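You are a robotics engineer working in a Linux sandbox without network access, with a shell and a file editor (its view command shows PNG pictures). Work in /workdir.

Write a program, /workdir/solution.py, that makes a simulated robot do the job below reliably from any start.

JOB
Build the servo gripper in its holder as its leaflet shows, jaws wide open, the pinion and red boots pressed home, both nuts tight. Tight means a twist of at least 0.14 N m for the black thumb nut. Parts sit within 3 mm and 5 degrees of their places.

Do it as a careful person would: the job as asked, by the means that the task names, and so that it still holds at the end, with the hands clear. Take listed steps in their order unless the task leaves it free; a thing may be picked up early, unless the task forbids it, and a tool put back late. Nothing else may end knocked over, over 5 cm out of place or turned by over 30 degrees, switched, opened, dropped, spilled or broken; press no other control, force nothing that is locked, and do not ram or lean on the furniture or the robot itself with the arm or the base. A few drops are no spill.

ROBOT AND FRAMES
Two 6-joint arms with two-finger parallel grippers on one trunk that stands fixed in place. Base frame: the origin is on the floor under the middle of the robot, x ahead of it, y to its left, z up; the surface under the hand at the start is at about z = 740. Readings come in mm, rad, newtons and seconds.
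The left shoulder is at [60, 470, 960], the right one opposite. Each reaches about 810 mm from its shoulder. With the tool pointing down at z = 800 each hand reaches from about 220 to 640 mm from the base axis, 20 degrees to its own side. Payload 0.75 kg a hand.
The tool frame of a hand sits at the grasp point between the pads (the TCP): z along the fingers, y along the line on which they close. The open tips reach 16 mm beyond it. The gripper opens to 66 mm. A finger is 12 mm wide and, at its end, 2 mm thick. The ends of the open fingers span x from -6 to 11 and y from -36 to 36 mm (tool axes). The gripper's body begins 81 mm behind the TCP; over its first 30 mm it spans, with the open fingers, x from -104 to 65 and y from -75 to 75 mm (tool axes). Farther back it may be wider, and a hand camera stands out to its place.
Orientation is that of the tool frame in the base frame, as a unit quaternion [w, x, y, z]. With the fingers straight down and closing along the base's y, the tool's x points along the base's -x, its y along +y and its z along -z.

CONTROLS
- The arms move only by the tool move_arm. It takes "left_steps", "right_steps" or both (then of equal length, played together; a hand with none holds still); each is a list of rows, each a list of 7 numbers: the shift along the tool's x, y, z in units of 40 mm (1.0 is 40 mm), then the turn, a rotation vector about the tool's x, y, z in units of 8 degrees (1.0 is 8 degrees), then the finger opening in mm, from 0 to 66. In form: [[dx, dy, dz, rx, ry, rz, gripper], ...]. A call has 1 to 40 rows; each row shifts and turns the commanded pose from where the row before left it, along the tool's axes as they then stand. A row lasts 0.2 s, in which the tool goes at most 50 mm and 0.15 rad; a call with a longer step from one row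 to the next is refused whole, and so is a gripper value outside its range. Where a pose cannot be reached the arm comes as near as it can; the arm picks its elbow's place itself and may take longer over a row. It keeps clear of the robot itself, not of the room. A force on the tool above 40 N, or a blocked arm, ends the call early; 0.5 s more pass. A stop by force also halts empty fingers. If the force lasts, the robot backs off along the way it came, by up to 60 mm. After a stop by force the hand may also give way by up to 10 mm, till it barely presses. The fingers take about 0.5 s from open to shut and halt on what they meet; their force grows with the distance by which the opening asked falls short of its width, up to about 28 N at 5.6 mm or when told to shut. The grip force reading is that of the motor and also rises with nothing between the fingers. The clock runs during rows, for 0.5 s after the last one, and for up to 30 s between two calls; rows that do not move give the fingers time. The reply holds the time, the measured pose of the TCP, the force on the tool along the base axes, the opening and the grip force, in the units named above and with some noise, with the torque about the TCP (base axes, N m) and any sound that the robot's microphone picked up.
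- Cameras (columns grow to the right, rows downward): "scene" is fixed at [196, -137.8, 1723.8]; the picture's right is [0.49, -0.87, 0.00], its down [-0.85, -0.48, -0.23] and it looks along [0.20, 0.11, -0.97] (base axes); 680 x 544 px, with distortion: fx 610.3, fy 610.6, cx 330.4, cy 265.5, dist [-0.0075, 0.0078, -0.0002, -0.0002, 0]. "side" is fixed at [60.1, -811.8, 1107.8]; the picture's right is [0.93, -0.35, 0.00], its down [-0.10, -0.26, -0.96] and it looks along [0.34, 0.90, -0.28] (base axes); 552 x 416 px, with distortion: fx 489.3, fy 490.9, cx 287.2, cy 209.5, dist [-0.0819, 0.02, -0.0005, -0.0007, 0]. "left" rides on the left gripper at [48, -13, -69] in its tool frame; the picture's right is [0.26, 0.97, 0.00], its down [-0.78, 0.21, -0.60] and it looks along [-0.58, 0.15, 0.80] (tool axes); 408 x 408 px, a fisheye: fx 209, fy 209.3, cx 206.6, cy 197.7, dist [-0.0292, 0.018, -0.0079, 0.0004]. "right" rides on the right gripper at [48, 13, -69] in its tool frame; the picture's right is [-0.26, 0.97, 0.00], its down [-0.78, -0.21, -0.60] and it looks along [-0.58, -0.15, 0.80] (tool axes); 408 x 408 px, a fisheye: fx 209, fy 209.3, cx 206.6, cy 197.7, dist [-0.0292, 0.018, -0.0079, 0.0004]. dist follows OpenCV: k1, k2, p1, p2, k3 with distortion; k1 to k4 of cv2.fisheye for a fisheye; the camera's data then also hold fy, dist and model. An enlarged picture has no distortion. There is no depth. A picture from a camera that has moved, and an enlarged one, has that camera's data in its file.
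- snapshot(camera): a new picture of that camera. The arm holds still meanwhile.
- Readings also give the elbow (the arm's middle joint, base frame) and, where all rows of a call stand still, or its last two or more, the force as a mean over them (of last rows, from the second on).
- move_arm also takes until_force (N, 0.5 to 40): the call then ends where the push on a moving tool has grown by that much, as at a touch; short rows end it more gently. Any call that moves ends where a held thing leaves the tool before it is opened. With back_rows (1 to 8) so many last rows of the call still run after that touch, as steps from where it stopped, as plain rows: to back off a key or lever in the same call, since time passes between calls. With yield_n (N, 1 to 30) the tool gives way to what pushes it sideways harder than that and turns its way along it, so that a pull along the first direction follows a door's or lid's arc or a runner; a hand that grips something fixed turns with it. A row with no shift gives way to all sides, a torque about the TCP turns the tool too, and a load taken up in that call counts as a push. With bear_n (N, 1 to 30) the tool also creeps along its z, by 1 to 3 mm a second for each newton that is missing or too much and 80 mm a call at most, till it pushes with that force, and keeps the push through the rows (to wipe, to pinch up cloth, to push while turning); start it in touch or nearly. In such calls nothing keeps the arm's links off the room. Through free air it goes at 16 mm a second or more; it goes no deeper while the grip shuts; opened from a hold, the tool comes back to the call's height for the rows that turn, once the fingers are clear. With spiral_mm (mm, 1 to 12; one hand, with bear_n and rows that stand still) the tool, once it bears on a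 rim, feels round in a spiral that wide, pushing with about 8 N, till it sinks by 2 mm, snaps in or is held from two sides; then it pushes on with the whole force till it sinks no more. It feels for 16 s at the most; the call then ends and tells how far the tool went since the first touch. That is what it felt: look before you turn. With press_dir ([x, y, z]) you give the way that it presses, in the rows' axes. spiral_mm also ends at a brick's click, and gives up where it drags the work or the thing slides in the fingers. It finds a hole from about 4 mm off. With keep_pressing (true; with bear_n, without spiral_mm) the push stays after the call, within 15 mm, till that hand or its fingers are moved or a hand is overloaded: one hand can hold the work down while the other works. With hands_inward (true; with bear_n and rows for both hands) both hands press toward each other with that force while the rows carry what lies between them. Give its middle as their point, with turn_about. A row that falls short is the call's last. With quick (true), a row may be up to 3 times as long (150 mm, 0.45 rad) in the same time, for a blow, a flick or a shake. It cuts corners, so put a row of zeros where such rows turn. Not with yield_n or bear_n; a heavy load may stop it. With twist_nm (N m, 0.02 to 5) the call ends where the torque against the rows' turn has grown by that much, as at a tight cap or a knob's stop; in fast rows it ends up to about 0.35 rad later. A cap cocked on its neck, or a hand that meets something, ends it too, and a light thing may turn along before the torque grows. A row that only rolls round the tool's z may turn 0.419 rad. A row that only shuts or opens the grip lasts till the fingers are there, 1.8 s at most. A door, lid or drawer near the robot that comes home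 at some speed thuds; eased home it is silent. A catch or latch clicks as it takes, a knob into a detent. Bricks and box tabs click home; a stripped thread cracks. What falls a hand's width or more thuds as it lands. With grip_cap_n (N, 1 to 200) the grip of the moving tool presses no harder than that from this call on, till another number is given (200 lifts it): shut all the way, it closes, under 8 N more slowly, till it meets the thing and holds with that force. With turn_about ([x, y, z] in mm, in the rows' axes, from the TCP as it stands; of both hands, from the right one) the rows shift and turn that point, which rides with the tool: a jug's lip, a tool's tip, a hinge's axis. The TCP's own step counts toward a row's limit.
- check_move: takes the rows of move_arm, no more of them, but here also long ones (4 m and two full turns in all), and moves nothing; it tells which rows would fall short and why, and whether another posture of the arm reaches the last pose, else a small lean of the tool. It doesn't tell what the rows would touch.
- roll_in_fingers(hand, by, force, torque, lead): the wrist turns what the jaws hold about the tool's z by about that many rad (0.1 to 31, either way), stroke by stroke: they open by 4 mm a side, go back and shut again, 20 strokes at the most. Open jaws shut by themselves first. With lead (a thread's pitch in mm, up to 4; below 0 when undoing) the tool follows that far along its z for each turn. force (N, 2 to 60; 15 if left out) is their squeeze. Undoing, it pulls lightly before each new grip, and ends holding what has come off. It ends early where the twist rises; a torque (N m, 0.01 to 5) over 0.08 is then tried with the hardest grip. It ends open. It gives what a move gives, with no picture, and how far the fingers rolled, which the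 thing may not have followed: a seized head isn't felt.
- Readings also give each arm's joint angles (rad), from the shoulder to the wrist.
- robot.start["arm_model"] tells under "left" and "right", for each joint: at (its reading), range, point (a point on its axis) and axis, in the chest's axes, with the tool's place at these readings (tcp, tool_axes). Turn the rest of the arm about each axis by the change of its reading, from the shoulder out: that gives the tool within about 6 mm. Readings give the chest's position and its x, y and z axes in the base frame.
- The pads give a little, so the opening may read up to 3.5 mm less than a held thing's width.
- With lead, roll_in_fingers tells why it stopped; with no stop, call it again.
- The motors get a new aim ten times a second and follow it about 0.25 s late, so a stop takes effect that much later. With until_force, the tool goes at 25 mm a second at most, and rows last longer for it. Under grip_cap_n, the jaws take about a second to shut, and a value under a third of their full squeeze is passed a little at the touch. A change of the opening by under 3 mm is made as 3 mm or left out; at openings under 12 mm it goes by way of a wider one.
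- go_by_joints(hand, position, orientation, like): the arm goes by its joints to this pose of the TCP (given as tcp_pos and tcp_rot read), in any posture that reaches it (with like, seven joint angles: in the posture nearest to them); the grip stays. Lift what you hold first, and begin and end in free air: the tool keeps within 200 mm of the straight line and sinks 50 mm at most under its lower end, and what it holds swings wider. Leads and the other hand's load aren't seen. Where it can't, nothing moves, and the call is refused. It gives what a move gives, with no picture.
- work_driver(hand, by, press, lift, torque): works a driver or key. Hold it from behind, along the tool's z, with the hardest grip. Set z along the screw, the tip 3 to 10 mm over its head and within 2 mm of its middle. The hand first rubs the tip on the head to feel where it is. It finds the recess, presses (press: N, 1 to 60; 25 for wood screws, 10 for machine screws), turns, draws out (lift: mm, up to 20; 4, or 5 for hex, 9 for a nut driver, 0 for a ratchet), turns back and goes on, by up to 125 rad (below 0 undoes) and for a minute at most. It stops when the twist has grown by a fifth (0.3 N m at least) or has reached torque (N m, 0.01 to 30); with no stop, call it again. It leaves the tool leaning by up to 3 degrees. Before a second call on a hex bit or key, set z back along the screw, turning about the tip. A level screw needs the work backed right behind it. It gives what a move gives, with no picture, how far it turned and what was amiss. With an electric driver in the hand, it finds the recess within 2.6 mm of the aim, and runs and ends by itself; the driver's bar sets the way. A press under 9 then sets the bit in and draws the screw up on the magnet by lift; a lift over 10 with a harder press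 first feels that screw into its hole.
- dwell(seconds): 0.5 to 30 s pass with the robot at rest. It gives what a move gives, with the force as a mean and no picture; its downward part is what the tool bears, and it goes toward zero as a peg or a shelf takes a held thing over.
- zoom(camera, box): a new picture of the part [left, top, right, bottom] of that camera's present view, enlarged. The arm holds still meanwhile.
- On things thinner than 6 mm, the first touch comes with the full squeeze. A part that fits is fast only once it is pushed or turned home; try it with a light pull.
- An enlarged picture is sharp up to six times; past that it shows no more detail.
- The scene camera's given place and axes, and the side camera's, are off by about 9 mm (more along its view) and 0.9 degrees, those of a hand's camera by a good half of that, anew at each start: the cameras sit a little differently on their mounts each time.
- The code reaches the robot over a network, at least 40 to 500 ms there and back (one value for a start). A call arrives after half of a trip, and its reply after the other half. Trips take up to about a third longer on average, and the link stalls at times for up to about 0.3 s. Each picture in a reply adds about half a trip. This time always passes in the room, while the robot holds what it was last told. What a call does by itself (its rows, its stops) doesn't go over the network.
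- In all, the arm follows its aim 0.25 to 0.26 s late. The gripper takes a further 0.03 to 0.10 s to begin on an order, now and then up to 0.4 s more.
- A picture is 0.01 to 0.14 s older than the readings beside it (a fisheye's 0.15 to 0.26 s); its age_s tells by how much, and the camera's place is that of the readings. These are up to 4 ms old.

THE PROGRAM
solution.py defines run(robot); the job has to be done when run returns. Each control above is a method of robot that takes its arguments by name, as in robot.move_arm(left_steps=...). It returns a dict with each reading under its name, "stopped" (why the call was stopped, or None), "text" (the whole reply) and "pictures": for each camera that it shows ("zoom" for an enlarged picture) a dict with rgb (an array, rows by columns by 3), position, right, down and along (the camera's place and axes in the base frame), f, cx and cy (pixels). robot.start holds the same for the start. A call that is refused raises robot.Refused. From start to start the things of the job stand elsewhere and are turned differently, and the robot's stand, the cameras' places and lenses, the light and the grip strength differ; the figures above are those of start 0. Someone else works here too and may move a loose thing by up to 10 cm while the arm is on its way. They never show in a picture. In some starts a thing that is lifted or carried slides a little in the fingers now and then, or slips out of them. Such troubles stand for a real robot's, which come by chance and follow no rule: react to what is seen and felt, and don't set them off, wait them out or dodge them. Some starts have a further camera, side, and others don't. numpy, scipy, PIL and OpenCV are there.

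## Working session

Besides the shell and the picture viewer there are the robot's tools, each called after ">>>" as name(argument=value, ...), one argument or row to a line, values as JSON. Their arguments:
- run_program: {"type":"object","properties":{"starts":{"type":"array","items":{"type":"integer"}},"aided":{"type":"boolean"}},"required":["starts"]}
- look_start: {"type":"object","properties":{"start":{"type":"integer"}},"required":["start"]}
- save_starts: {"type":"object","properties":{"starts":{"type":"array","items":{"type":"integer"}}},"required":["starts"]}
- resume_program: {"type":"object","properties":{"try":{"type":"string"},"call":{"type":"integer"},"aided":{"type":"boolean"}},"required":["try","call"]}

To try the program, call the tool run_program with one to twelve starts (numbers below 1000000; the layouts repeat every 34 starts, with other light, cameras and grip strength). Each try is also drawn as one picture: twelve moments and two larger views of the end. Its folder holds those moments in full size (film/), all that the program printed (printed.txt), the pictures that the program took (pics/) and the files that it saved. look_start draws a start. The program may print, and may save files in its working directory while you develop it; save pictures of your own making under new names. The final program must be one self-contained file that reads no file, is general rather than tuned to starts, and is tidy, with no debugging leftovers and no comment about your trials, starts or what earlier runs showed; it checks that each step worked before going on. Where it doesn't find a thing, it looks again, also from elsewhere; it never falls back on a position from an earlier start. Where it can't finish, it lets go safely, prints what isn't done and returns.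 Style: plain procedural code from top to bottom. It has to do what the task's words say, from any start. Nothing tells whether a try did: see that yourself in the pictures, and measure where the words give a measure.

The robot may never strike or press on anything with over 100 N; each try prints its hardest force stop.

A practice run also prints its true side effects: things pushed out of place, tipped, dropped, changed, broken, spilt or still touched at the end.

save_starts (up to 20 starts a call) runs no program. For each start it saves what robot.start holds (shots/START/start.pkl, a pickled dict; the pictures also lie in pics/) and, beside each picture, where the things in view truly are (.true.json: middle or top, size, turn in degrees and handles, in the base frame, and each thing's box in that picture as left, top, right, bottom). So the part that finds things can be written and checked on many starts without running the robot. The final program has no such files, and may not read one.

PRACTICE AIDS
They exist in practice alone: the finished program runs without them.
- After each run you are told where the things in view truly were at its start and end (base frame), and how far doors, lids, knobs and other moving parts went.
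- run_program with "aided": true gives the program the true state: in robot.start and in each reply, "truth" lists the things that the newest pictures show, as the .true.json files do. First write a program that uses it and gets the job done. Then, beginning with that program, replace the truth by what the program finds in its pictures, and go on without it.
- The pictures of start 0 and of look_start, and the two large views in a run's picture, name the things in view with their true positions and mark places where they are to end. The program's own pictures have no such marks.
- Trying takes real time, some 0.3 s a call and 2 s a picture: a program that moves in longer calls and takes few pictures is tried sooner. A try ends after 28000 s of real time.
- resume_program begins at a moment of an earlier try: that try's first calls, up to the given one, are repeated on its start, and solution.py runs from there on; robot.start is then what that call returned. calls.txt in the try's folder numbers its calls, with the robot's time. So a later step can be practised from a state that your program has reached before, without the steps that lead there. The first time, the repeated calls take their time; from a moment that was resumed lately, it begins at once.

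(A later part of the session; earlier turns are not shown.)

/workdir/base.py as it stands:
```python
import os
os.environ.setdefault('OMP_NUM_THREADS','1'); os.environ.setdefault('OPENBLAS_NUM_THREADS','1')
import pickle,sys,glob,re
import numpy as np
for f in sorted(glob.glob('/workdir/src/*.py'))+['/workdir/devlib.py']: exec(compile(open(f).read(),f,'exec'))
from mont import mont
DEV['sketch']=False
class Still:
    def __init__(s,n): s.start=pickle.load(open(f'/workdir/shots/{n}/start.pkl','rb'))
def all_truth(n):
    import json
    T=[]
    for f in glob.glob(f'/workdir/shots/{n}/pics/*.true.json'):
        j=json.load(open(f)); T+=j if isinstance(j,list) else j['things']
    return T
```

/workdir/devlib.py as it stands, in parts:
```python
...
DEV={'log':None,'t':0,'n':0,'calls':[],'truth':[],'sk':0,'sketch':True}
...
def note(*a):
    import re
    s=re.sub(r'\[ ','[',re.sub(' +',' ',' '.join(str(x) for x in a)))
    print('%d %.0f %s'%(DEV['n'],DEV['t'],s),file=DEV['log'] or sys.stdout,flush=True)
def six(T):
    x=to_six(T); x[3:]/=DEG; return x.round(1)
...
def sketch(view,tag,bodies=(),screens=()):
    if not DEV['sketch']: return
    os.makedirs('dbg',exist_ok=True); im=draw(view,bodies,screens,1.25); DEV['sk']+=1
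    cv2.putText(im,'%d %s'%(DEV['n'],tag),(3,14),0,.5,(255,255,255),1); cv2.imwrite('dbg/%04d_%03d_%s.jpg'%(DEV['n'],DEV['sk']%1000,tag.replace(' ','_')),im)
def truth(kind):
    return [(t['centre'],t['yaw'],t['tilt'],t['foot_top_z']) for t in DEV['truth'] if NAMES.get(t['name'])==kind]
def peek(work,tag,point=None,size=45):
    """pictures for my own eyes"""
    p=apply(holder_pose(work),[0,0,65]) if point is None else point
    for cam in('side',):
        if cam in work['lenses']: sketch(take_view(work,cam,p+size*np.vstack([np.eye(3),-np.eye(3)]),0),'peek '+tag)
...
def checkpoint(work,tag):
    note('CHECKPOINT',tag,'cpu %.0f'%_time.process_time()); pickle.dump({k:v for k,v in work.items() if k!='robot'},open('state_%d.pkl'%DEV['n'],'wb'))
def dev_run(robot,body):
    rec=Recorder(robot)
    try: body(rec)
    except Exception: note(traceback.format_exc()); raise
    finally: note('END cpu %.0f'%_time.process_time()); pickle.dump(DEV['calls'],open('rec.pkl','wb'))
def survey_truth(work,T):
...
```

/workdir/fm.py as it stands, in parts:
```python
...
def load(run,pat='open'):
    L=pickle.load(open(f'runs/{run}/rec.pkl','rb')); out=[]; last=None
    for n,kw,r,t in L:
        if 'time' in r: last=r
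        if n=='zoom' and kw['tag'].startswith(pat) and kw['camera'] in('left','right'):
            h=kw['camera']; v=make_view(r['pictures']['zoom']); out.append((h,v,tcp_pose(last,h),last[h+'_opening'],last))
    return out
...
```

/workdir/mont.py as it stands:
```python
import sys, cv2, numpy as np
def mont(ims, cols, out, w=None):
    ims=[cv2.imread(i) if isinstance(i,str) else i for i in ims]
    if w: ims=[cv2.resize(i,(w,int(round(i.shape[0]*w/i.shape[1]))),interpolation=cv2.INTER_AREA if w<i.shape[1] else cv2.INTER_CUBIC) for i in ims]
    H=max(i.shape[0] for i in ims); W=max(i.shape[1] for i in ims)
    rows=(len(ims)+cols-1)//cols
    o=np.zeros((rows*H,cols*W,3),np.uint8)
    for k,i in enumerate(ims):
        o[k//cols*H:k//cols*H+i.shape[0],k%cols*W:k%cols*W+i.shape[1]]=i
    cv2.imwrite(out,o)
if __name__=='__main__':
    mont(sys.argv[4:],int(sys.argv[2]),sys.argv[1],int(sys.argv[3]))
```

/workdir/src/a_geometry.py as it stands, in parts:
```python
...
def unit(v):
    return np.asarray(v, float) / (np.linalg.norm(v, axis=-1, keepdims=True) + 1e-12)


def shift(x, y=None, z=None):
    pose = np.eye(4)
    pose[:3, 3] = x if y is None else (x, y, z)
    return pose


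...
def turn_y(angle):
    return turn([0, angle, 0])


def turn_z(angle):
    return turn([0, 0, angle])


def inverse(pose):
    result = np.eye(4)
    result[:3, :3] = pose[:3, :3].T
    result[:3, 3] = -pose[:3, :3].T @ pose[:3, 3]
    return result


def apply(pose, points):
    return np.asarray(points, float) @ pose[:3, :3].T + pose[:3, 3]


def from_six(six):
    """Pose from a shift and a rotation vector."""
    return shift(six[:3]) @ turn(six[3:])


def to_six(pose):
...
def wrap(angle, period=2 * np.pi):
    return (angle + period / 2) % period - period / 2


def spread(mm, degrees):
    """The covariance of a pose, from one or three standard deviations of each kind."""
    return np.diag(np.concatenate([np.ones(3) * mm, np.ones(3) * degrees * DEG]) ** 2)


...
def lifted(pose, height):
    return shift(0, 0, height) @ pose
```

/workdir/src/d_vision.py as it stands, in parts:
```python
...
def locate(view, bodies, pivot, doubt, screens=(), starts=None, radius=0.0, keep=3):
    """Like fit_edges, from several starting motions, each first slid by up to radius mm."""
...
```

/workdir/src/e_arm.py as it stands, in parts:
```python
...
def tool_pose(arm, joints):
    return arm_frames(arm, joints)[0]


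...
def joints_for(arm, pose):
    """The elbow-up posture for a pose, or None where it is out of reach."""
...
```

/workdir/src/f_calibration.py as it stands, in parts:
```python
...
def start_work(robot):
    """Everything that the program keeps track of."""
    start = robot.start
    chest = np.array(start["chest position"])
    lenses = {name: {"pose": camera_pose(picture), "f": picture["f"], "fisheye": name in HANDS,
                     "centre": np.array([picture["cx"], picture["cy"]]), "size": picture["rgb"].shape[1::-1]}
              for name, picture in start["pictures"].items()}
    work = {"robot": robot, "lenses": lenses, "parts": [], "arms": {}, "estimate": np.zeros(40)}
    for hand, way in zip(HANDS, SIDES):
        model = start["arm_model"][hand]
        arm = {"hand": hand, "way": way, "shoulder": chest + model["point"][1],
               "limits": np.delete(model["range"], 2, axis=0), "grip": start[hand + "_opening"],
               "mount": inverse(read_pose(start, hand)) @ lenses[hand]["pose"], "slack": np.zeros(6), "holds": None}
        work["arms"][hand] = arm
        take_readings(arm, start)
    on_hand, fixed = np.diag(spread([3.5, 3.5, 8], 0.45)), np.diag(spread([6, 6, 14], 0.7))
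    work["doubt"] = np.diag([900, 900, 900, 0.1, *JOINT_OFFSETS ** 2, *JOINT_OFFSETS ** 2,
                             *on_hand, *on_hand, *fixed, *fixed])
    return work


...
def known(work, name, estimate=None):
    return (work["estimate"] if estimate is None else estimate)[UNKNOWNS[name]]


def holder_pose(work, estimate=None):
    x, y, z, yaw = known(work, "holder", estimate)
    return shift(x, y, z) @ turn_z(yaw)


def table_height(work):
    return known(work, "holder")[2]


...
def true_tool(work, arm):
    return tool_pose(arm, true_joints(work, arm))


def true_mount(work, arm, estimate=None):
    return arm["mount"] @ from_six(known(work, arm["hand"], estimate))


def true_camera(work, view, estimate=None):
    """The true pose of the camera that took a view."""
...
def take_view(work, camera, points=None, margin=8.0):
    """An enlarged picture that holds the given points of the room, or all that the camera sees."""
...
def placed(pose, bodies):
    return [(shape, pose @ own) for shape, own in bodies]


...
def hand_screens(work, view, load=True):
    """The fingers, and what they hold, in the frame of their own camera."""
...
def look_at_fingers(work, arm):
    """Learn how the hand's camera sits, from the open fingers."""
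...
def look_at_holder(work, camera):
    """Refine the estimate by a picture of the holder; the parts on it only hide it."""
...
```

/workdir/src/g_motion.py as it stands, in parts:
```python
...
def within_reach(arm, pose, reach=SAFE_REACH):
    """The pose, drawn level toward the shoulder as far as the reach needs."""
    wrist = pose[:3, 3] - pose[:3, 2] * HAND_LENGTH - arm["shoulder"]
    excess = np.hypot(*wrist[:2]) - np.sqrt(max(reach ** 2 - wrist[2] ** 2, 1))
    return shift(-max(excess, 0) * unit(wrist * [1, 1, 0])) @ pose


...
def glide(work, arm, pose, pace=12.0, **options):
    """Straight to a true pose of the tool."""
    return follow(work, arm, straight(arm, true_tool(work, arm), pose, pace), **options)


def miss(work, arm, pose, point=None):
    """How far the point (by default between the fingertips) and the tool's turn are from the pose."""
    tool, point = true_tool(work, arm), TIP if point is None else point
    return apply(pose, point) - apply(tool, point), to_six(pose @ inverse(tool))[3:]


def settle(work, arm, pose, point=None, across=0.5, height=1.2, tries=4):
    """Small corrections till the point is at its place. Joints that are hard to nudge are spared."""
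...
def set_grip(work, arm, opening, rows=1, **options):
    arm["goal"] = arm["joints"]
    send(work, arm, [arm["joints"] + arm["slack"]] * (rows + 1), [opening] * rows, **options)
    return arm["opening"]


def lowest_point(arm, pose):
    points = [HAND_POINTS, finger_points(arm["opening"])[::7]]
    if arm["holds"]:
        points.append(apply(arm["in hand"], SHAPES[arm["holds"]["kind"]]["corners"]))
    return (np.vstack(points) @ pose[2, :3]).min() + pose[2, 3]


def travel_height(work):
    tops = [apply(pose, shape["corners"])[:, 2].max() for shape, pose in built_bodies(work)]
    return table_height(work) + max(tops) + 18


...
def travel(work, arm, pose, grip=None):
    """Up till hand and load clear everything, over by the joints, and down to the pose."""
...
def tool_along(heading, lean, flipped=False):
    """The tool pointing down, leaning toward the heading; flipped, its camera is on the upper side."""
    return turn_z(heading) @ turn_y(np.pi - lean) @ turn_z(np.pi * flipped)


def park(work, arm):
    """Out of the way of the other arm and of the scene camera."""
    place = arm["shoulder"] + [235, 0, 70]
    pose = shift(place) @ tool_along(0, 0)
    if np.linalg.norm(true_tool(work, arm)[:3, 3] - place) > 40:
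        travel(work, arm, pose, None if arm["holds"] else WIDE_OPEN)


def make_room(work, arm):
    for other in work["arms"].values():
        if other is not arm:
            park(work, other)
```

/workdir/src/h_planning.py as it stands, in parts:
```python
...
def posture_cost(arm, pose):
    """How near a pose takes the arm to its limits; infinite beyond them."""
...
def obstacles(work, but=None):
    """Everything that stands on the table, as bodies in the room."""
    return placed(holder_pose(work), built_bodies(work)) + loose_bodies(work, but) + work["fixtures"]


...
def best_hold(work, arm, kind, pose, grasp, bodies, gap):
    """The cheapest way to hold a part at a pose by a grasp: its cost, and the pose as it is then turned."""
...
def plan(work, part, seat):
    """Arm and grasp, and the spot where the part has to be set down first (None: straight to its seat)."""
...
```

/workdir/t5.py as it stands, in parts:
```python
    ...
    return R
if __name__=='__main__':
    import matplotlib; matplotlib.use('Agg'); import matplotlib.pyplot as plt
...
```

View /workdir/start0/pics/000_scene.png

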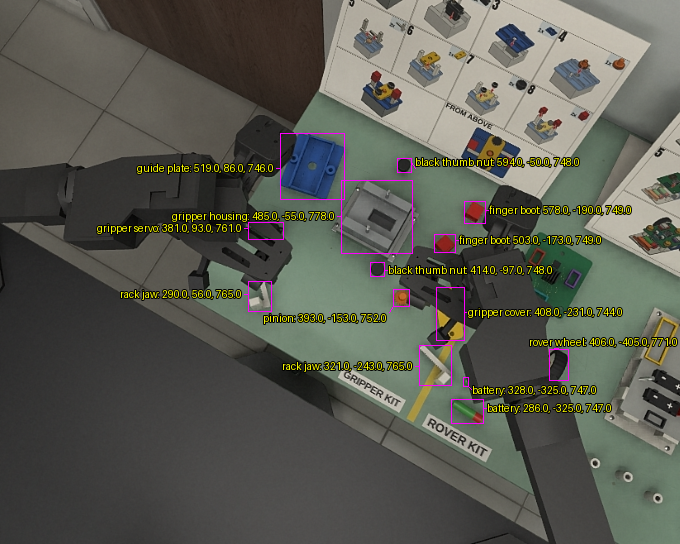

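```bash
cd /workdir; cat solution.py; ls v | head -50; ls runs runs/008_start0 runs/008_start0/* | head -60; python3 - <<'E'
import pickle
s=pickle.load(open('shots/0/start.pkl','rb'))
print(s.keys())
print(s['arm_model']['left'])
E
```

```text
import sys; sys.path.insert(0,'/workdir')
from base import *
from dev0 import Rec, pose, DOWN, SG, SH, CAM
ARM={'left':dict(way=-1,shoulder=np.array([60,470,960.])),'right':dict(way=1,shoulder=np.array([60,-470,960.]))}
def run(robot):
    d=Rec(robot)
    try: body(d)
    finally: d.save()
def body(d):
    d.go('left',[300,400,1050],DOWN)
    h='right'; A=ARM[h]
    r=d.call('snapshot',camera='scene')
    t=[t for t in r['truth']+d.r.start['truth'] if t['name']=='gripper housing'][0]
    H=np.array(t['centre']); R=pose(45,25); p=H+[-34,-25,70]
    d.go(h,p+[0,0,50],R,g=0); d.go(h,p,R)
    T0=np.eye(4); T0[:3,:3]=R; T0[:3,3]=p
    def show(tag,text=False):
        r=d.last; T=tcp_pose(r,h); q=joints_for(A,T)
        d.p('   ',tag,'t',r['time'],'dp',(T[:3,3]-p).round(1),'dr',six(T@inverse(T0))[3:],'dq',((q-joints_for(A,T0))*1000).round(0),'F',r[h+'_wrist_force'],r[h+'_torque'],r['stopped'])
        if text: d.p('      TEXT',[l for l in r['text'].split('\n') if not l.startswith(('left','right_','chest','time'))])
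    def mv(tag,rows,**kw):
        d.call('move_arm',tag=tag,right_steps=[[*(R.T@np.array(x,float)/40),0,0,0,0] for x in rows],**kw); show(tag,bool(kw))
    show('arrive')
    for k in range(5): mv('zero',[[0,0,0]])
    for k in range(4): mv('tiny',[[0,0,.05*(-1)**k]])
    for k in range(4): mv('back and forth',[[0,0,10],[0,0,-10]])
    for k in range(2): mv('back and forth slow',[[0,0,2]]*5+[[0,0,-2]]*5)
    for k in range(4): mv('down2',[[0,0,-2]])
    q=Rot.from_matrix(R).as_quat(); 
    for k in range(2):
        d.call('go_by_joints',hand=h,position=list(map(float,p)),orientation=[q[3],q[0],q[1],q[2]]); show('joints',True)
    down=list(R.T@[0,0,-1.])
    mv('until3',[[0,0,-5]]*14,until_force=3)
    mv('zero',[[0,0,0]])
    mv('up20',[[0,0,10]]*2)
    mv('until8',[[0,0,-5]]*14,until_force=8)
    mv('up20',[[0,0,10]]*2)
    mv('bear3',[[0,0,0]]*15,bear_n=3,press_dir=down)
    mv('zero',[[0,0,0]])
    mv('bear8',[[0,0,0]]*10,bear_n=8,press_dir=down)
    mv('bear20',[[0,0,0]]*10,bear_n=20,press_dir=down)
    mv('up20',[[0,0,10]]*2)
    mv('up20',[[0,0,10]]*2)
    mv('spiral',[[0,0,0]]*3,bear_n=5,press_dir=down,spiral_mm=4)
    mv('up20',[[0,0,10]]*2)
    mv('up20',[[0,0,10]]*2)
    d.call('go_by_joints',hand=h,position=list(map(float,p)),orientation=[q[3],q[0],q[1],q[2]]); show('joints',True)
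    mv('plain',[[0,0,-5]]*6)
    for k in range(8): mv('plain',[[0,0,-4]])
    mv('up',[[0,0,20]]*4)
a.png
b.png
c.png
d.png
err.pkl
h0.png
h_005_start0_left.png
h_005_start0_right.png
h_005_start2_left.png
h_005_start2_right.png
h_005_start8_left.png
h_005_start8_right.png
h_007_start0_left.png
h_007_start0_right.png
h_007_start2_left.png
h_007_start2_right.png
h_007_start8_left.png
h_007_start8_right.png
m_boot.png
m_cover.png
m_housing.png
m_nut.png
m_pinion.png
m_plate.png
m_rack.png
m_servo.png
o1.txt
o2.txt
runs/008_start0/calls.txt
runs/008_start0/film.png
runs/008_start0/log.txt
runs/008_start0/printed.txt
runs/008_start0/rec.pkl
runs/008_start0/solution.py

runs:
002_start0
003_start0
003_start13
003_start2
003_start6
004_start0
004_start14
004_start2
004_start8
005_start0
005_start2
005_start8
006_start0
006_start14
006_start8
007_start0
007_start2
007_start8
008_start0

runs/008_start0:
calls.txt
film
film.png
log.txt
pics
printed.txt
rec.pkl
solution.py

runs/008_start0/film:
00_0s.png
01_3s.png
02_13s.png
03_19s.png
04_24s.png
05_30s.png
06_42s.png
07_50s.png
08_55s.png
09_74s.png
10_85s.png
11_90s.png

runs/008_start0/pics:
000_left.json
000_left.png
000_right.json
000_right.png
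000_scene.json
000_scene.png
000_side.json
dict_keys(['stopped', 'text', 'time', 'left_tcp_pos', 'left_tcp_rot', 'left_wrist_force', 'left_torque', 'left_opening', 'left_grasp_force', 'left_joint angles', 'left_elbow', 'right_tcp_pos', 'right_tcp_rot', 'right_wrist_force', 'right_torque', 'right_opening', 'right_grasp_force', 'right_joint angles', 'right_elbow', 'chest position', 'chest axes', 'pictures', 'arm_model'])
{'at': [1.08525, 0.48799, 0.0, 0.86795, 0.00175, 1.80188, 1.07984], 'range': [[-3.05433, 3.05433], [-1.81514, 1.22173], [0.0, 0.0], [0.03491, 3.10669], [-3.05433, 3.05433], [-1.8326, 2.19911], [-3.05433, 3.05433]], 'point': [[60.0, 470.0, -48.1], [60.0, 470.0, 0.0], [60.0, 470.0, 0.0], [150.2, 299.1, 237.1], [241.4, 126.3, 279.7], [287.0, 39.8, 301.0], [286.0, 41.3, 196.3]], 'axis': [[0.0, 0.0, -1.0], [0.8844, 0.4666, 0.0], [0.0, 0.0, 0.0], [0.8844, 0.4666, 0.0], [-0.4559, 0.8641, -0.2132], [0.8846, 0.4663, -0.0017], [0.0091, -0.0136, 0.9999]], 'slides': [False, False, False, False, False, False, False], 'tcp': [285.2, 42.5, 101.3], 'tool_axes': [[-1.0, 0.0049, 0.0083], [0.005, 0.9999, 0.0135], [-0.0083, 0.0136, -0.9999]]}
```

```bash
cd /workdir; ls runs/002_start0/pics runs/003_start0/pics | head -80; cat runs/002_start0/calls.txt | cut -c1-150 | head -40
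```

```text
runs/002_start0/pics:
000_left.json
000_left.png
000_right.json
000_right.png
000_scene.json
000_scene.png
000_side.json
000_side.png
003_scene.json
003_scene.png
004_zoom.json
004_zoom.png
005_zoom.json
005_zoom.png
006_zoom.json
006_zoom.png
007_zoom.json
007_zoom.png
008_zoom.json
008_zoom.png
009_zoom.json
009_zoom.png
010_zoom.json
010_zoom.png
011_zoom.json
011_zoom.png
012_zoom.json
012_zoom.png
013_zoom.json
013_zoom.png
014_zoom.json
014_zoom.png
016_zoom.json
016_zoom.png
017_zoom.json
017_zoom.png
018_zoom.json
018_zoom.png
019_zoom.json
019_zoom.png
020_zoom.json
020_zoom.png
021_zoom.json
021_zoom.png
022_zoom.json
022_zoom.png
023_zoom.json
023_zoom.png

runs/003_start0/pics:
000_left.json
000_left.png
000_right.json
000_right.png
000_scene.json
000_scene.png
000_side.json
000_side.png
002_scene.json
002_scene.png
005_right.json
005_right.png
006_zoom.json
006_zoom.png
007_zoom.json
007_zoom.png
008_zoom.json
008_zoom.png
011_right.json
011_right.png
012_zoom.json
012_zoom.png
014_zoom.json
014_zoom.png
1 2.3 s move_arm
2 4.7 s move_arm
3 5.0 s snapshot
4 5.5 s zoom
5 6.0 s zoom
6 6.5 s zoom
7 7.0 s zoom
8 7.5 s zoom
9 8.0 s zoom
10 8.4 s zoom
11 8.9 s zoom
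12 9.4 s zoom
13 9.9 s zoom
14 10.3 s zoom
15 10.8 s zoom
16 11.3 s zoom
17 11.8 s zoom
18 12.3 s zoom
19 12.7 s zoom
20 13.2 s zoom
21 13.7 s zoom
22 14.2 s zoom
```

```bash
cd /workdir; python3 mont.py v/a.png 3 520 runs/002_start0/pics/00[4-9]_zoom.png
```

```text
(no output)
```

View /workdir/v/a.png

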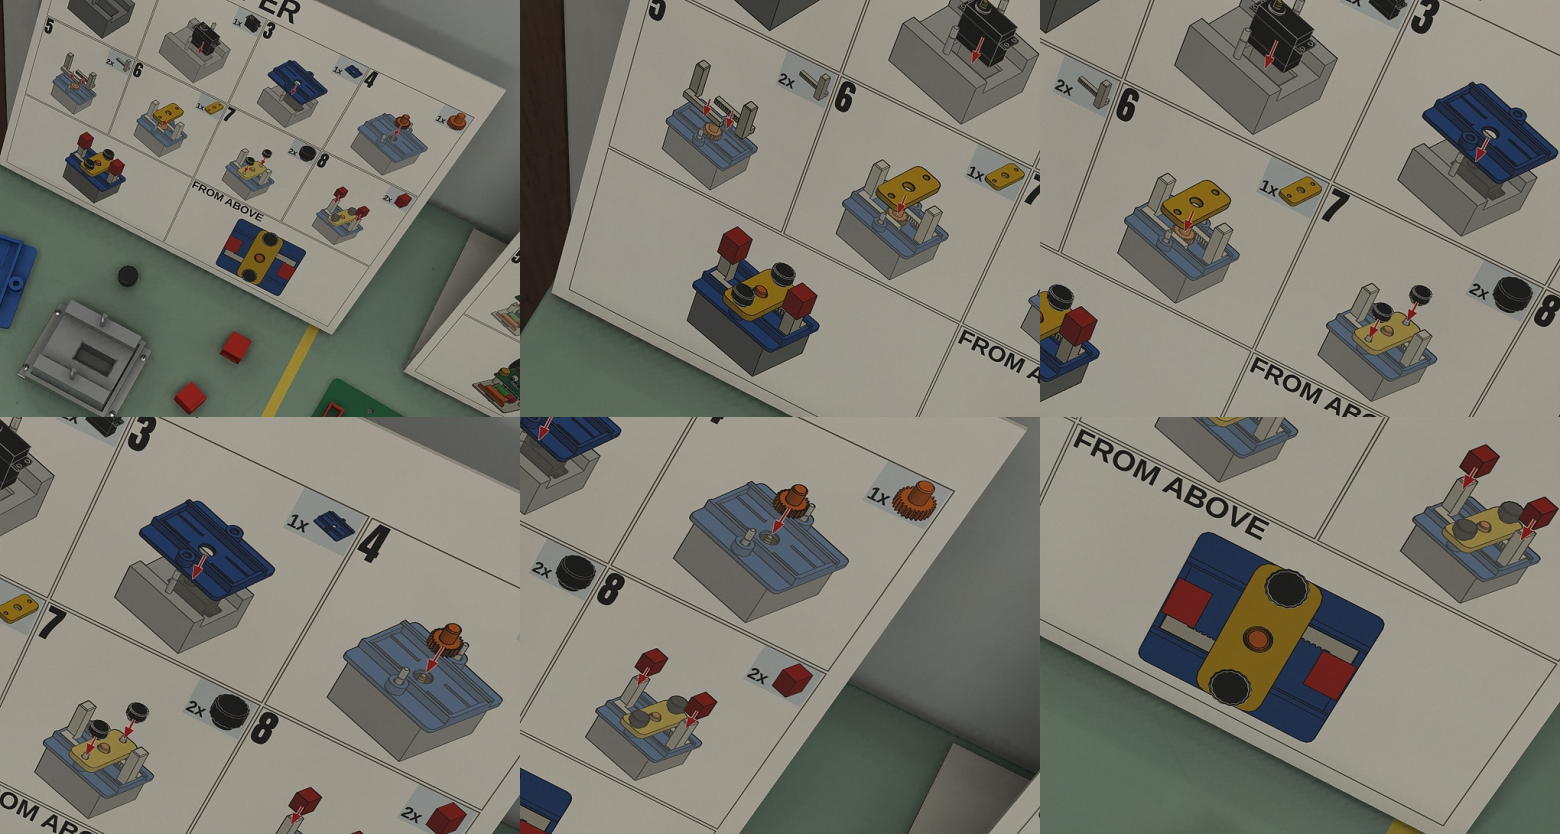

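```bash
cd /workdir; cat > src/j_handling.py <<'E'
# ---------------------------------------------------------------------------
# Looking at parts, taking them, and setting them down
# ---------------------------------------------------------------------------

LOOK_HEIGHT = 45.0

# Views of the holder that show up an arm's offsets: lean, swing and roll of the tool in degrees, and distance.
CALIBRATION_VIEWS = [(10, 0, 0, 125), (20, 35, 60, 105), (40, 20, 140, 115), (15, -20, 20, 90),
                     (25, -35, -65, 110), (35, -10, -140, 90)]


def viewing_pose(work, arm, target, lean, swing, roll, distance):
    """A pose in free air with the target ahead of the fingers; it leans as much more as the reach needs."""
    heading = np.arctan2(*(target - arm["shoulder"])[1::-1])
    for more in range(0, 60, 5):
        pose = tool_along(heading + swing * DEG * (1 - more / 80), (lean + more) * DEG) @ turn_z(roll * DEG)
        pose = shift(target) @ pose @ shift(15, 0, -distance)
        pose = lifted(pose, max(0.0, travel_height(work) + 12 - lowest_point(arm, pose)))
        if posture_cost(arm, pose) < 3:
            return pose
    return None


def calibrate(work, arm):
    """Learn the offsets of an arm's joints and camera. Tells whether enough views were good."""
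    make_room(work, arm)
    good, fingers = 0, False
    for angles in CALIBRATION_VIEWS:
        pose = viewing_pose(work, arm, apply(holder_pose(work), [0, 0, 35]), *angles)
        if pose is None:
            continue
        travel(work, arm, pose, WIDE_OPEN)
        note("cal miss", miss(work, arm, pose)[0].round(1), (arm["slack"] * 1000).round())  #D
        fingers = fingers or look_at_fingers(work, arm)
        good += look_at_holder(work, arm["hand"])["good"]
    note("calibrated", arm["hand"], good, known(work, "holder"), known(work, arm["hand"] + " joints") / DEG, six(from_six(known(work, arm["hand"]))))  #D
    arm["calibrated"] = fingers and good >= 3
    return arm["calibrated"]


def middle_of(part):
    shape = SHAPES[part["kind"]]
    return apply(part["pose"], (shape["low"] + shape["high"]) / 2)


def resting(work, kind, pose):
    """The pose, moved up or down onto the table."""
    return lifted(pose, table_height(work) - apply(pose, SHAPES[kind]["corners"])[:, 2].min())


def about(pivot, motion):
    return pivot @ motion @ inverse(pivot)


def look_at_part(work, camera, part, mm, degrees):
    """Find a loose part about where it is thought to lie. Gives how far it was from there, or None."""
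    shape = SHAPES[part["kind"]]
    part["pose"] = resting(work, part["kind"], part["pose"])
    view = take_view(work, camera, apply(part["pose"], shape["corners"]), 4 + 2 * mm)
    to_camera, middle = inverse(true_camera(work, view)), shift(middle_of(part))
    screens = hand_screens(work, view) + placed(to_camera, obstacles(work, but=part))
    starts = [about(to_camera @ middle, turn_z(k * degrees * DEG)) for k in (0, -1, 1)]
    fit = locate(view, [(shape, to_camera @ part["pose"])], to_camera @ middle,
                 spread([mm, mm, 0.6], [0.4, 0.4, degrees]), screens, starts, 2.5 * mm)
    note("part", part["kind"], camera, "found %.2f n %d" % (fit["found"], fit["count"]), six(from_six(fit["six"])))  #D
    sketch(view, "part", [(shape, fit["motion"] @ to_camera @ part["pose"])], screens)  #D
    if fit["found"] < 0.35 or fit["count"] < 25:
        return None
    part["pose"] = about(middle, from_six(fit["six"] * [1, 1, 0, 0, 0, 1])) @ part["pose"]
    return np.hypot(*fit["six"][:2]) + abs(fit["six"][5]) * 20


def look_in_hand(work, arm, mm, degrees):
    """Find how the part sits in the fingers. Gives how far it was from where it was thought, or None."""
    shape = SHAPES[arm["holds"]["kind"]]
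    view = take_view(work, arm["hand"], apply(true_tool(work, arm) @ arm["in hand"], shape["corners"]), 3 + 2 * mm)
    tool, screens = inverse(true_mount(work, arm)), hand_screens(work, view, load=False)
    pivot = tool @ shift(TIP)
    starts = [about(pivot, turn_y(k * degrees * DEG)) for k in (0, -1, 1)]
    fit = locate(view, [(shape, tool @ arm["in hand"])], pivot,
                 spread([mm, 0.8, mm], [1.0, degrees, 1.0]), screens, starts, 2.5 * mm)
    note("in hand", "found %.2f n %d" % (fit["found"], fit["count"]), six(from_six(fit["six"])))  #D
    sketch(view, "in hand", [(shape, fit["motion"] @ tool @ arm["in hand"])], screens)  #D
    if fit["found"] < 0.3 or fit["count"] < 20:
        return None
    arm["in hand"] = about(shift(TIP), from_six(fit["six"])) @ arm["in hand"]
    return np.linalg.norm(fit["six"] * [1, 1, 1, 20, 20, 20])


def grasp_pose(work, arm, part, grasp):
    """Where the tool has to be for the grasp, or None if it does not work there."""
    cost, pose = best_hold(work, arm, part["kind"], part["pose"], grasp, obstacles(work, but=part), APPROACH_GAP)
    if cost == np.inf:
        return None
    part["pose"] = pose
    return pose @ grasp["pose"]


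def pick_up(work, arm, part, grasp):
    """Take a loose part and lift it off the table. Tells whether the hand holds it."""
    make_room(work, arm)
    pose = grasp_pose(work, arm, part, grasp)
    travel(work, arm, lifted(pose, LOOK_HEIGHT), WIDE_OPEN)
    off = look_at_part(work, arm["hand"], part, 5, 8)
    if off is not None and off > 2:
        off = look_at_part(work, arm["hand"], part, 1.5, 3)
    pose = None if off is None else grasp_pose(work, arm, part, grasp)
    if pose is None:
        return False
    opening = min(grasp["width"] + 2 * APPROACH_GAP, WIDE_OPEN)
    glide(work, arm, lifted(pose, LOOK_HEIGHT - 10), 8.0, grip=opening)
    note("above", miss(work, arm, lifted(pose, LOOK_HEIGHT - 10))[0].round(1))  #D
    if glide(work, arm, pose, 5.0, until_force=7):
        return False
    settle(work, arm, pose, across=0.8, height=0.8)
    look_at_part(work, arm["hand"], part, 1.5, 3)
    width = set_grip(work, arm, 0, 2)
    note("gripped", width, grasp["width"], truth(part["kind"]))  #D
    if not -4.5 < width - grasp["width"] < 1.5:
        set_grip(work, arm, opening)
        return False
    slip = to_six(inverse(true_tool(work, arm) @ shift(TIP)) @ part["pose"] @ grasp["pose"] @ shift(TIP))
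    note("slip", six(from_six(slip)))  #D
    arm["holds"], arm["width"], part["state"] = part, width, "held"
    arm["in hand"] = about(shift(TIP), from_six(slip * [1, 0, 1, 0, 1, 0])) @ inverse(grasp["pose"])
    glide(work, arm, lifted(true_tool(work, arm), 25), 6.0)
    return look_in_hand(work, arm, 1.0, 1.5) is not None


def carrying_to(arm, pose):
    """Where the tool has to be for the held part to have this pose."""
    return pose @ inverse(arm["in hand"])


def let_go(work, arm):
    """Open the fingers a little and draw them off upward."""
    set_grip(work, arm, min(arm["width"] + 2 * RELEASE_GAP + 1.5, WIDE_OPEN))
    arm["holds"] = None
    start = true_tool(work, arm)
    glide(work, arm, lifted(start, 8), 2.5)
    note("drawn off", miss(work, arm, lifted(start, 8))[0].round(1))  #D
    glide(work, arm, within_reach(arm, lifted(start, 35)), 8.0)


def set_down(work, arm, spot):
    """Stand the held part on the table."""
    part = arm["holds"]
    spot = best_hold(work, arm, part["kind"], spot, held_grasp(arm), obstacles(work), RELEASE_GAP)[1]
    travel(work, arm, lifted(carrying_to(arm, spot), 25))
    look_in_hand(work, arm, 2.5, 4)
    glide(work, arm, lifted(carrying_to(arm, spot), 6), 6.0)
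    glide(work, arm, lifted(carrying_to(arm, spot), -8), 2.0, until_force=3)
    note("set down", miss(work, arm, carrying_to(arm, spot))[0].round(1))  #D
    let_go(work, arm)
    part.update(state="loose", pose=spot)


def held_grasp(arm):
    return {"pose": inverse(arm["in hand"]), "width": arm["width"] + 1.5}
E
cat > src/k_steps.py <<'E'
# ---------------------------------------------------------------------------
# Building in
# ---------------------------------------------------------------------------

SEATS = [("servo", shift(10, 0, 7.7)), ("plate", shift(0, 0, 45)), ("pinion", shift(0, 0, 45.5)),
         ("rack", shift(39.6, 0, 49)), ("rack", turn_z(np.pi) @ shift(39.6, 0, 49)), ("cover", shift(0, 0, 57)),
         ("nut", shift(0, STUD_Y, 65)), ("nut", shift(0, -STUD_Y, 65)),
         ("boot", shift(39.6, 0, 78.6)), ("boot", shift(-39.6, 0, 78.6))]


def over_seat(work, arm, seat, height):
    return carrying_to(arm, lifted(holder_pose(work) @ seat, height))


def seat_miss(work, arm, seat):
    """How the held part lies against its seat, along the holder's axes."""
    pose = inverse(holder_pose(work)) @ true_tool(work, arm) @ arm["in hand"]
    return np.concatenate([pose[:3, 3] - seat[:3, 3], to_six(pose @ inverse(seat))[3:]])


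def bring_over(work, arm, seat):
    """Bring the held part close over its seat. Gives the seat, turned as the hand needs it."""
    kind = arm["holds"]["kind"]
    turned = best_hold(work, arm, kind, holder_pose(work) @ seat, held_grasp(arm), obstacles(work), RELEASE_GAP - 1)[1]
    seat = inverse(holder_pose(work)) @ turned
    travel(work, arm, over_seat(work, arm, seat, ENTRY[kind] + 22))
    look_in_hand(work, arm, 2.5, 4)
    look_at_holder(work, arm["hand"])
    glide(work, arm, over_seat(work, arm, seat, ENTRY[kind] + 8), 4.0)
    note("over", six(from_six(seat_miss(work, arm, seat))))  #D
    look_in_hand(work, arm, 0.6, 1)
    look_at_holder(work, arm["hand"])
    glide(work, arm, over_seat(work, arm, seat, ENTRY[kind] + 3), 2.0)
    settle(work, arm, over_seat(work, arm, seat, ENTRY[kind] + 3), arm["in hand"][:3, 3], across=0.35)
    note("settled", six(from_six(seat_miss(work, arm, seat))))  #D
    peek(work, "over")  #D
    return seat


def lower_in(work, arm, seat):
    for _ in range(3):
        stopped = glide(work, arm, over_seat(work, arm, seat, -3), 2.0, until_force=4)
        note("lowered", stopped, six(from_six(seat_miss(work, arm, seat))), arm["force"])  #D
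        if seat_miss(work, arm, seat)[2] < 1.5:
            return True
    tool = true_tool(work, arm)
    set_grip(work, arm, 0, 3, bear_n=6, spiral_mm=3, press_dir=list(tool[:3, :3].T @ -UP))
    note("spiralled", six(from_six(seat_miss(work, arm, seat))), arm["force"])  #D
    return seat_miss(work, arm, seat)[2] < 1.5


def fetch(work, part, seat):
    """Get the part into a hand that can build it in. Gives the arm, or None."""
    for _ in range(5):
        choice = plan(work, part, holder_pose(work) @ seat)
        if choice is None:
            return None
        arm, grasp, spot = choice
        if not arm["calibrated"]:
            calibrate(work, arm)
        elif pick_up(work, arm, part, grasp):
            if spot is None:
                return arm
            set_down(work, arm, spot)
    return None
E
sed -i 's/"slack": np.zeros(6), "holds": None}/"slack": np.zeros(6),\n               "holds": None, "calibrated": False}/' src/f_calibration.py
cat > solution.py <<'E'
import sys; sys.path.insert(0,'/workdir')
from base import *
def run(robot): dev_run(robot,body)
def body(robot):
    DEV['sketch']=True
    work=start_work(robot)
    for a in work['arms'].values(): park(work,a)
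    r=robot.snapshot(camera='scene')
    survey_truth(work,r['truth']+robot.start['truth'])
    for a in work['arms'].values(): calibrate(work,a)
    checkpoint(work,'calibrated')
    for kind,seat in SEATS[:3]:
        part=[p for p in work['parts'] if p['kind']==kind and p['state']=='loose'][0]
        arm=fetch(work,part,seat)
        if arm is None: return
        seat=bring_over(work,arm,seat)
        checkpoint(work,'over '+kind)
        ok=lower_in(work,arm,seat); peek(work,'lowered')
        let_go(work,arm); part.update(state='built',seat=seat); peek(work,'let go')
        robot.snapshot(camera='side'); note('truth',truth(kind))
        checkpoint(work,'done '+kind)
        if not ok: return
E
cat > fake.py <<'E'
# dry run against a kinematic stand-in, to catch slips of the pen before a real try
from base import *
import base,sys
class Fake:
    class Refused(Exception): pass
    def __init__(s,n):
        s.start=Still(n).start; s.T=all_truth(n); s.start['truth']=s.T; w=start_work(s); s.arms=w['arms']; s.t=0; s.lens=w['lenses']
        s.q={h:a['joints'].copy() for h,a in s.arms.items()}; s.cmd={h:tool_pose(a,a['joints']) for h,a in s.arms.items()}; s.g={h:66. for h in HANDS}
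    def reply(s):
        r=dict(time=s.t,stopped=None,text='time',truth=s.T,pictures={})
        for h,a in s.arms.items():
            T=tool_pose(a,s.q[h]); v=to_six(T)[3:]; an=np.linalg.norm(v)
            r.update({h+'_tcp_pos':T[:3,3],h+'_tcp_rot':[np.cos(an/2),*(unit(v)*np.sin(an/2))],h+'_joint angles':np.insert(s.q[h],2,0),h+'_opening':s.g[h],h+'_wrist_force':[0,0,0],h+'_torque':[0,0,0],h+'_grasp_force':0})
        return r
    def move_arm(s,**kw):
        for h,a in s.arms.items():
            for row in kw.get(h+'_steps',[]):
                st=np.array(row[:6])*[40,40,40,8*DEG,8*DEG,8*DEG]
                assert np.linalg.norm(st[:3])<=50 and (np.linalg.norm(st[3:])<=.15 or np.linalg.norm(st[3:5])<1e-6),st
                s.cmd[h]=s.cmd[h]@from_six(st); q=joints_for(a,s.cmd[h]); s.t+=.2
                if q is None: print('UNREACHABLE'); continue
                q=s.q[h]+wrap(q-s.q[h]); 
                if np.any(q<a['limits'][:,0]) or np.any(q>a['limits'][:,1]): print('LIMIT',q)
                d=q-s.q[h]; s.q[h]=s.q[h]+np.sign(d)*np.maximum(abs(d)-FRICTION_BAND,0)
                s.g[h]=max(row[6],getattr(s,'width',0))
        s.t+=.7; return s.reply()
    def snapshot(s,**kw): return s.reply()
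    dwell=snapshot
    def zoom(s,camera,box):
        T=tool_pose(s.arms[camera],s.q[camera])@s.arms[camera]['mount'] if camera in HANDS else s.lens[camera]['pose']
        assert box[2]>box[0] and box[3]>box[1]
        return dict(text='',pictures={'zoom':dict(rgb=np.zeros((408,408,3),np.uint8),position=T[:3,3],right=T[:3,0],down=T[:3,1],along=T[:3,2],f=200,cx=204,cy=204)})
if __name__=='__main__':
    import solution
    F=Fake(int(sys.argv[1]))
    base.locate=lambda *a,**k: dict(motion=np.eye(4),six=np.zeros(6),found=1,count=100,information=np.eye(6))
    base.sketch=lambda *a,**k: None
    op=base.pick_up
    def pk(work,arm,part,grasp): F.width=grasp['width']-1; return op(work,arm,part,grasp)
    base.pick_up=pk
    os.makedirs('/tmp/fake',exist_ok=True); os.chdir('/tmp/fake'); solution.run(F)
E
python3 fake.py 2; tail -40 /tmp/fake/log.txt | cut -c1-170
```

```text
56 96 part plate left found 1.00 n 100 [0. 0. 0. 0. 0. 0.]
57 98 above [-0. -0. -0.]
58 101 settle [-0. -0. -0.] [-0. 0. 0.] [0. -0. 0. 0. -0. -0.]
59 101 part plate left found 1.00 n 100 [0. 0. 0. 0. 0. 0.]
60 102 gripped 48.2 49.2 [([494.0, 130.0, 746.0], -96.0, 0, [740.0, 752.0]), ([494.0, 130.0, 746.0], -96.0, 0, [740.0, 752.0]), ([494.0, 130.0, 746.0], -96.0, 0, [740.0, 
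60 102 slip [0. 0. 0. 0. 0. -0.]
62 104 in hand found 1.00 n 100 [0. 0. 0. 0. 0. 0.]
64 107 in hand found 1.00 n 100 [0. 0. 0. 0. 0. 0.]
65 107 refine left found 1.00 n 100 surprise 0.0 [0. 0. 0. 0. 0. 0.]
66 109 over [0. -0. 36. 0. 0. -0.]
67 109 in hand found 1.00 n 100 [0. 0. 0. 0. 0. 0.]
68 109 refine left found 1.00 n 100 surprise 0.0 [0. 0. 0. 0. 0. 0.]
69 110 settle [0. 0. -0.] [-0. 0. 0.] [-0. -0. 0. 0. -0. -0.]
69 110 settled [0. -0. 31. 0. 0. -0.]
70 110 CHECKPOINT over plate cpu 1
71 115 lowered None [0. -0. -3. 0. 0. -0.] [0 0 0]
74 118 drawn off [-0. -0. -0.]
77 120 truth [([494.0, 130.0, 746.0], -96.0, 0, [740.0, 752.0]), ([494.0, 130.0, 746.0], -96.0, 0, [740.0, 752.0]), ([494.0, 130.0, 746.0], -96.0, 0, [740.0, 752.0]), ([4
77 120 CHECKPOINT done plate cpu 1
77 120 plan pinion seat 0.5 direct 0.5 best 0.5 right at [0. 0. 18.] z [0.42 0. -0.91] x [0.91 0. 0.42] None
80 129 part pinion right found 1.00 n 100 [0. 0. 0. 0. 0. 0.]
81 130 above [-0. 0. 0.]
82 133 settle [0. 0.2 0.1] [0. 0. -0.] [0. -0. -0. 1. -0. -0.]
83 133 part pinion right found 1.00 n 100 [0. 0. 0. 0. 0. 0.]
84 134 gripped 11 12 [([356.0, -218.0, 752.0], -147.0, 0, [740.0, 765.0]), ([356.0, -218.0, 752.0], -147.0, 0, [740.0, 765.0]), ([356.0, -218.0, 752.0], -147.0, 0, [740.0
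84 134 slip [-0.1 0.2 -0.1 -0. -0. 0. ]
86 136 in hand found 1.00 n 100 [0. 0. 0. 0. 0. 0.]
88 144 in hand found 1.00 n 100 [0. 0. 0. 0. 0. 0.]
89 144 refine right found 1.00 n 100 surprise 0.0 [0. 0. 0. 0. 0. 0.]
90 146 over [-0. -0. 12.5 0. -0. 0. ]
91 146 in hand found 1.00 n 100 [0. 0. 0. 0. 0. 0.]
92 146 refine right found 1.00 n 100 surprise 0.0 [0. 0. 0. 0. 0. 0.]
93 148 settle [0. -0. -0.] [0. 0. -0.] [-0. 0. -0. 0. 0. -0.]
93 148 settled [-0. -0. 7.5 0. -0. 0. ]
94 148 CHECKPOINT over pinion cpu 2
95 150 lowered None [-0. -0. -3. 0. -0. 0.] [0 0 0]
98 153 drawn off [0. 0. -0.]
101 155 truth [([356.0, -218.0, 752.0], -147.0, 0, [740.0, 765.0]), ([356.0, -218.0, 752.0], -147.0, 0, [740.0, 765.0]), ([356.0, -218.0, 752.0], -147.0, 0, [740.0, 765.0
101 155 CHECKPOINT done pinion cpu 2
101 155 END cpu 2
```

>>> run_program(
  starts=[2,8,14],
  aided=true,
)

```text
start 2: the program ran to its end; ended at 109 s after 54 calls; force stops 0; side effects: none; picture: runs/009_start2/film.png
truly, at the start (base frame, mm): gripper servo middle [377.0, -57.0, 761.0], turned -120.0 degrees; guide plate middle [494.0, 130.0, 746.0], turned -96.0 degrees; gripper cover middle [440.0, -165.0, 744.0], turned -132.0 degrees; rack jaw middle [359.0, 136.0, 765.0], turned 73.0 degrees; rack jaw middle [289.0, 196.0, 765.0], turned -169.0 degrees; pinion middle [356.0, -218.0, 752.0], turned -147.0 degrees; finger boot middle [287.0, 3.0, 749.0], turned 113.0 degrees; black thumb nut middle [521.0, -109.0, 748.0], turned -80.0 degrees; finger boot middle [399.0, 72.0, 749.0], turned -171.0 degrees; black thumb nut middle [312.0, 57.0, 748.0], turned -32.0 degrees; battery middle [328.0, -275.0, 747.0], turned -86.0 degrees; gripper housing middle [485.0, -5.0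, 778.0], turned -90.0 degrees; battery middle [286.0, -275.0, 747.0], turned -93.0 degrees; yellow gear motor middle [405.0, -275.0, 751.0], turned -90.0 degrees; rover wheel middle [406.0, -355.0, 771.0], turned 0.0 degrees; bumper middle [303.0, -385.0, 749.0], turned -96.0 degrees
truly, at the end (base frame, mm): gripper servo middle [370.0, -73.0, 761.0], turned -117.0 degrees; guide plate middle [494.0, 130.0, 746.0], turned -96.0 degrees; gripper cover middle [440.0, -165.0, 744.0], turned -132.0 degrees; rack jaw middle [359.0, 136.0, 765.0], turned 73.0 degrees; rack jaw middle [289.0, 196.0, 765.0], turned -169.0 degrees; pinion middle [356.0, -218.0, 752.0], turned -147.0 degrees; finger boot middle [287.0, 3.0, 749.0], turned 113.0 degrees; black thumb nut middle [521.0, -109.0, 748.0], turned -80.0 degrees; finger boot middle [399.0, 72.0, 749.0], turned -171.0 degrees; black thumb nut middle [312.0, 57.0, 748.0], turned -32.0 degrees; gripper housing middle [485.0, -5.0, 778.0], turned -90.0 degrees; battery middle [328.0, -275.0, 747.0], turned -86.0 degrees; yellow gear motor middle [405.0, -275.0, 751.0], turned -90.0 degrees; battery middle [286.0, -275.0, 747.0], turned -93.0 degrees; rover wheel middle [406.0, -355.0, 771.0], turned 0.0 degrees; controller deck middle [546.0, -296.0, 750.0], turned -93.0 degrees

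start 8: the program crashed; ended at 209 s after 93 calls; force stops 2, the hardest at 46 N; side effects: claw housing tipped; claw housing is still touched; picture: runs/009_start8/film.png
truly, at the start (base frame, mm): gripper servo middle [370.0, 6.0, 761.0], turned 152.0 degrees; guide plate middle [502.0, 174.0, 746.0], turned -177.0 degrees; gripper cover middle [566.0, -118.0, 744.0], turned -99.0 degrees; rack jaw middle [389.0, 195.0, 765.0], turned -139.0 degrees; rack jaw middle [357.0, 111.0, 765.0], turned 41.0 degrees; pinion middle [559.0, -35.0, 752.0], turned -14.0 degrees; finger boot middle [289.0, 6.0, 749.0], turned -174.0 degrees; black thumb nut middle [384.0, -76.0, 748.0], turned 70.0 degrees; finger boot middle [370.0, -148.0, 749.0], turned -160.0 degrees; black thumb nut middle [305.0, -55.0, 748.0], turned -122.0 degrees; battery middle [328.0, -225.0, 747.0], turned -86.0 degrees; battery middle [286.0, -225.0, 747.0], turned -93.0 degrees; gripper housing middle [485.0, 45.0, 778.0], turned -90.0 degrees; yellow gear motor middle [405.0, -225.0, 751.0], turned -90.0 degrees; rover wheel middle [406.0, -305.0, 771.0], turned 0.0 degrees; bumper middle [303.0, -335.0, 749.0], turned -96.0 degrees
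truly, at the end (base frame, mm): gripper servo middle [544.0, 143.0, 776.0], turned 80.0 degrees; guide plate middle [553.0, 163.0, 746.0], turned 179.0 degrees; gripper cover middle [566.0, -118.0, 744.0], turned -99.0 degrees; rack jaw middle [389.0, 195.0, 765.0], turned -139.0 degrees; rack jaw middle [357.0, 111.0, 765.0], turned 41.0 degrees; pinion middle [559.0, -35.0, 752.0], turned -14.0 degrees; finger boot middle [289.0, 6.0, 749.0], turned -174.0 degrees; black thumb nut middle [384.0, -76.0, 748.0], turned 70.0 degrees; finger boot middle [370.0, -148.0, 749.0], turned -160.0 degrees; black thumb nut middle [305.0, -55.0, 748.0], turned -122.0 degrees; gripper housing middle [543.0, 134.0, 772.0], turned 80.0 degrees; leaflet middle [741.0, 16.0, 873.0], turned -89.0 degrees; spacer sleeve middle [316.0, -470.0, 754.0], turned 90.0 degrees; spacer sleeve middle [310.0, -420.0, 754.0], turned 90.0 degrees; spacer sleeve middle [310.0, -520.0, 754.0], turned 90.0 degrees; bumper middle [303.0, -335.0, 749.0], turned -96.0 degrees
Traceback (most recent call last):
  File "solution.py", line 3, in run
    def run(robot): dev_run(robot,body)
                    ~~~~~~~^^^^^^^^^^^^
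  File "/workdir/devlib.py", line 52, in dev_run
    try: body(rec)
         ~~~~^^^^^
  File "solution.py", line 14, in body
    arm=fetch(work,part,seat)
  File "/workdir/src/k_steps.py", line 61, in fetch
    elif pick_up(work, arm, part, grasp):
         ~~~~~~~^^^^^^^^^^^^^^^^^^^^^^^^
  File "/workdir/src/j_handling.py", line 103, in pick_up
    travel(work, arm, lifted(pose, LOOK_HEIGHT), WIDE_OPEN)
    ~~~~~~^^^^^^^^^^^^^^^^^^^^^^^^^^^^^^^^^^^^^^^^^^^^^^^^^
  File "/workdir/src/g_motion.py", line 160, in travel
    return follow(work, arm, np.vstack(legs), grip)
  File "/workdir/src/g_motion.py", line 46, in follow
    return send(work, arm, commands, [arm["grip"] if grip is None else grip] * len(commands), **options)
  File "/workdir/src/g_motion.py", line 18, in send
    reply = work["robot"].move_arm(**{arm["hand"] + "_steps": rows[first:first + 40]}, **options)
  File "/workdir/devlib.py", line 42, in call
    r=getattr(s.r,name)(**kw); DEV['n']+=1; DEV['t']=r.get('time',DEV['t']); DEV['truth']=r.get('truth',DEV['truth'])
Refused: row 1 steps farther than a row can; nothing moved

start 14: the program ran to its end; ended at 99 s after 54 calls; force stops 0; side effects: claw servo is still touched; picture: runs/009_start14/film.png
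truly, at the start (base frame, mm): gripper servo middle [360.0, 112.0, 761.0], turned 131.0 degrees; guide plate middle [572.0, 236.0, 746.0], turned -72.0 degrees; gripper cover middle [314.0, -43.0, 744.0], turned -63.0 degrees; rack jaw middle [386.0, 210.0, 765.0], turned 66.0 degrees; rack jaw middle [309.0, 242.0, 765.0], turned -158.0 degrees; pinion middle [593.0, -17.0, 752.0], turned -53.0 degrees; finger boot middle [276.0, 82.0, 749.0], turned 151.0 degrees; black thumb nut middle [403.0, -60.0, 748.0], turned -95.0 degrees; finger boot middle [529.0, -28.0, 749.0], turned 174.0 degrees; black thumb nut middle [304.0, 183.0, 748.0], turned -126.0 degrees; battery middle [286.0, -175.0, 747.0], turned -93.0 degrees; battery middle [328.0, -175.0, 747.0], turned -86.0 degrees; yellow gear motor middle [405.0, -175.0, 751.0], turned -90.0 degrees; rover wheel middle [406.0, -255.0, 771.0], turned 0.0 degrees; bumper middle [303.0, -285.0, 749.0], turned -96.0 degrees; gripper housing middle [485.0, 95.0, 778.0], turned -90.0 degrees
truly, at the end (base frame, mm): gripper servo middle [366.0, 104.0, 763.0], turned 132.0 degrees; guide plate middle [572.0, 236.0, 746.0], turned -72.0 degrees; gripper cover middle [314.0, -43.0, 744.0], turned -63.0 degrees; rack jaw middle [386.0, 210.0, 765.0], turned 66.0 degrees; rack jaw middle [309.0, 242.0, 765.0], turned -158.0 degrees; pinion middle [593.0, -17.0, 752.0], turned -53.0 degrees; finger boot middle [276.0, 82.0, 749.0], turned 151.0 degrees; black thumb nut middle [403.0, -60.0, 748.0], turned -95.0 degrees; finger boot middle [529.0, -28.0, 749.0], turned 174.0 degrees; black thumb nut middle [304.0, 183.0, 748.0], turned -126.0 degrees; gripper housing middle [485.0, 95.0, 778.0], turned -90.0 degrees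; spacer sleeve middle [310.0, -470.0, 754.0], turned 90.0 degrees; spacer sleeve middle [316.0, -420.0, 754.0], turned 90.0 degrees; yellow gear motor middle [405.0, -175.0, 751.0], turned -90.0 degrees; battery middle [328.0, -175.0, 747.0], turned -86.0 degrees; spacer sleeve middle [310.0, -370.0, 754.0], turned 90.0 degrees
```

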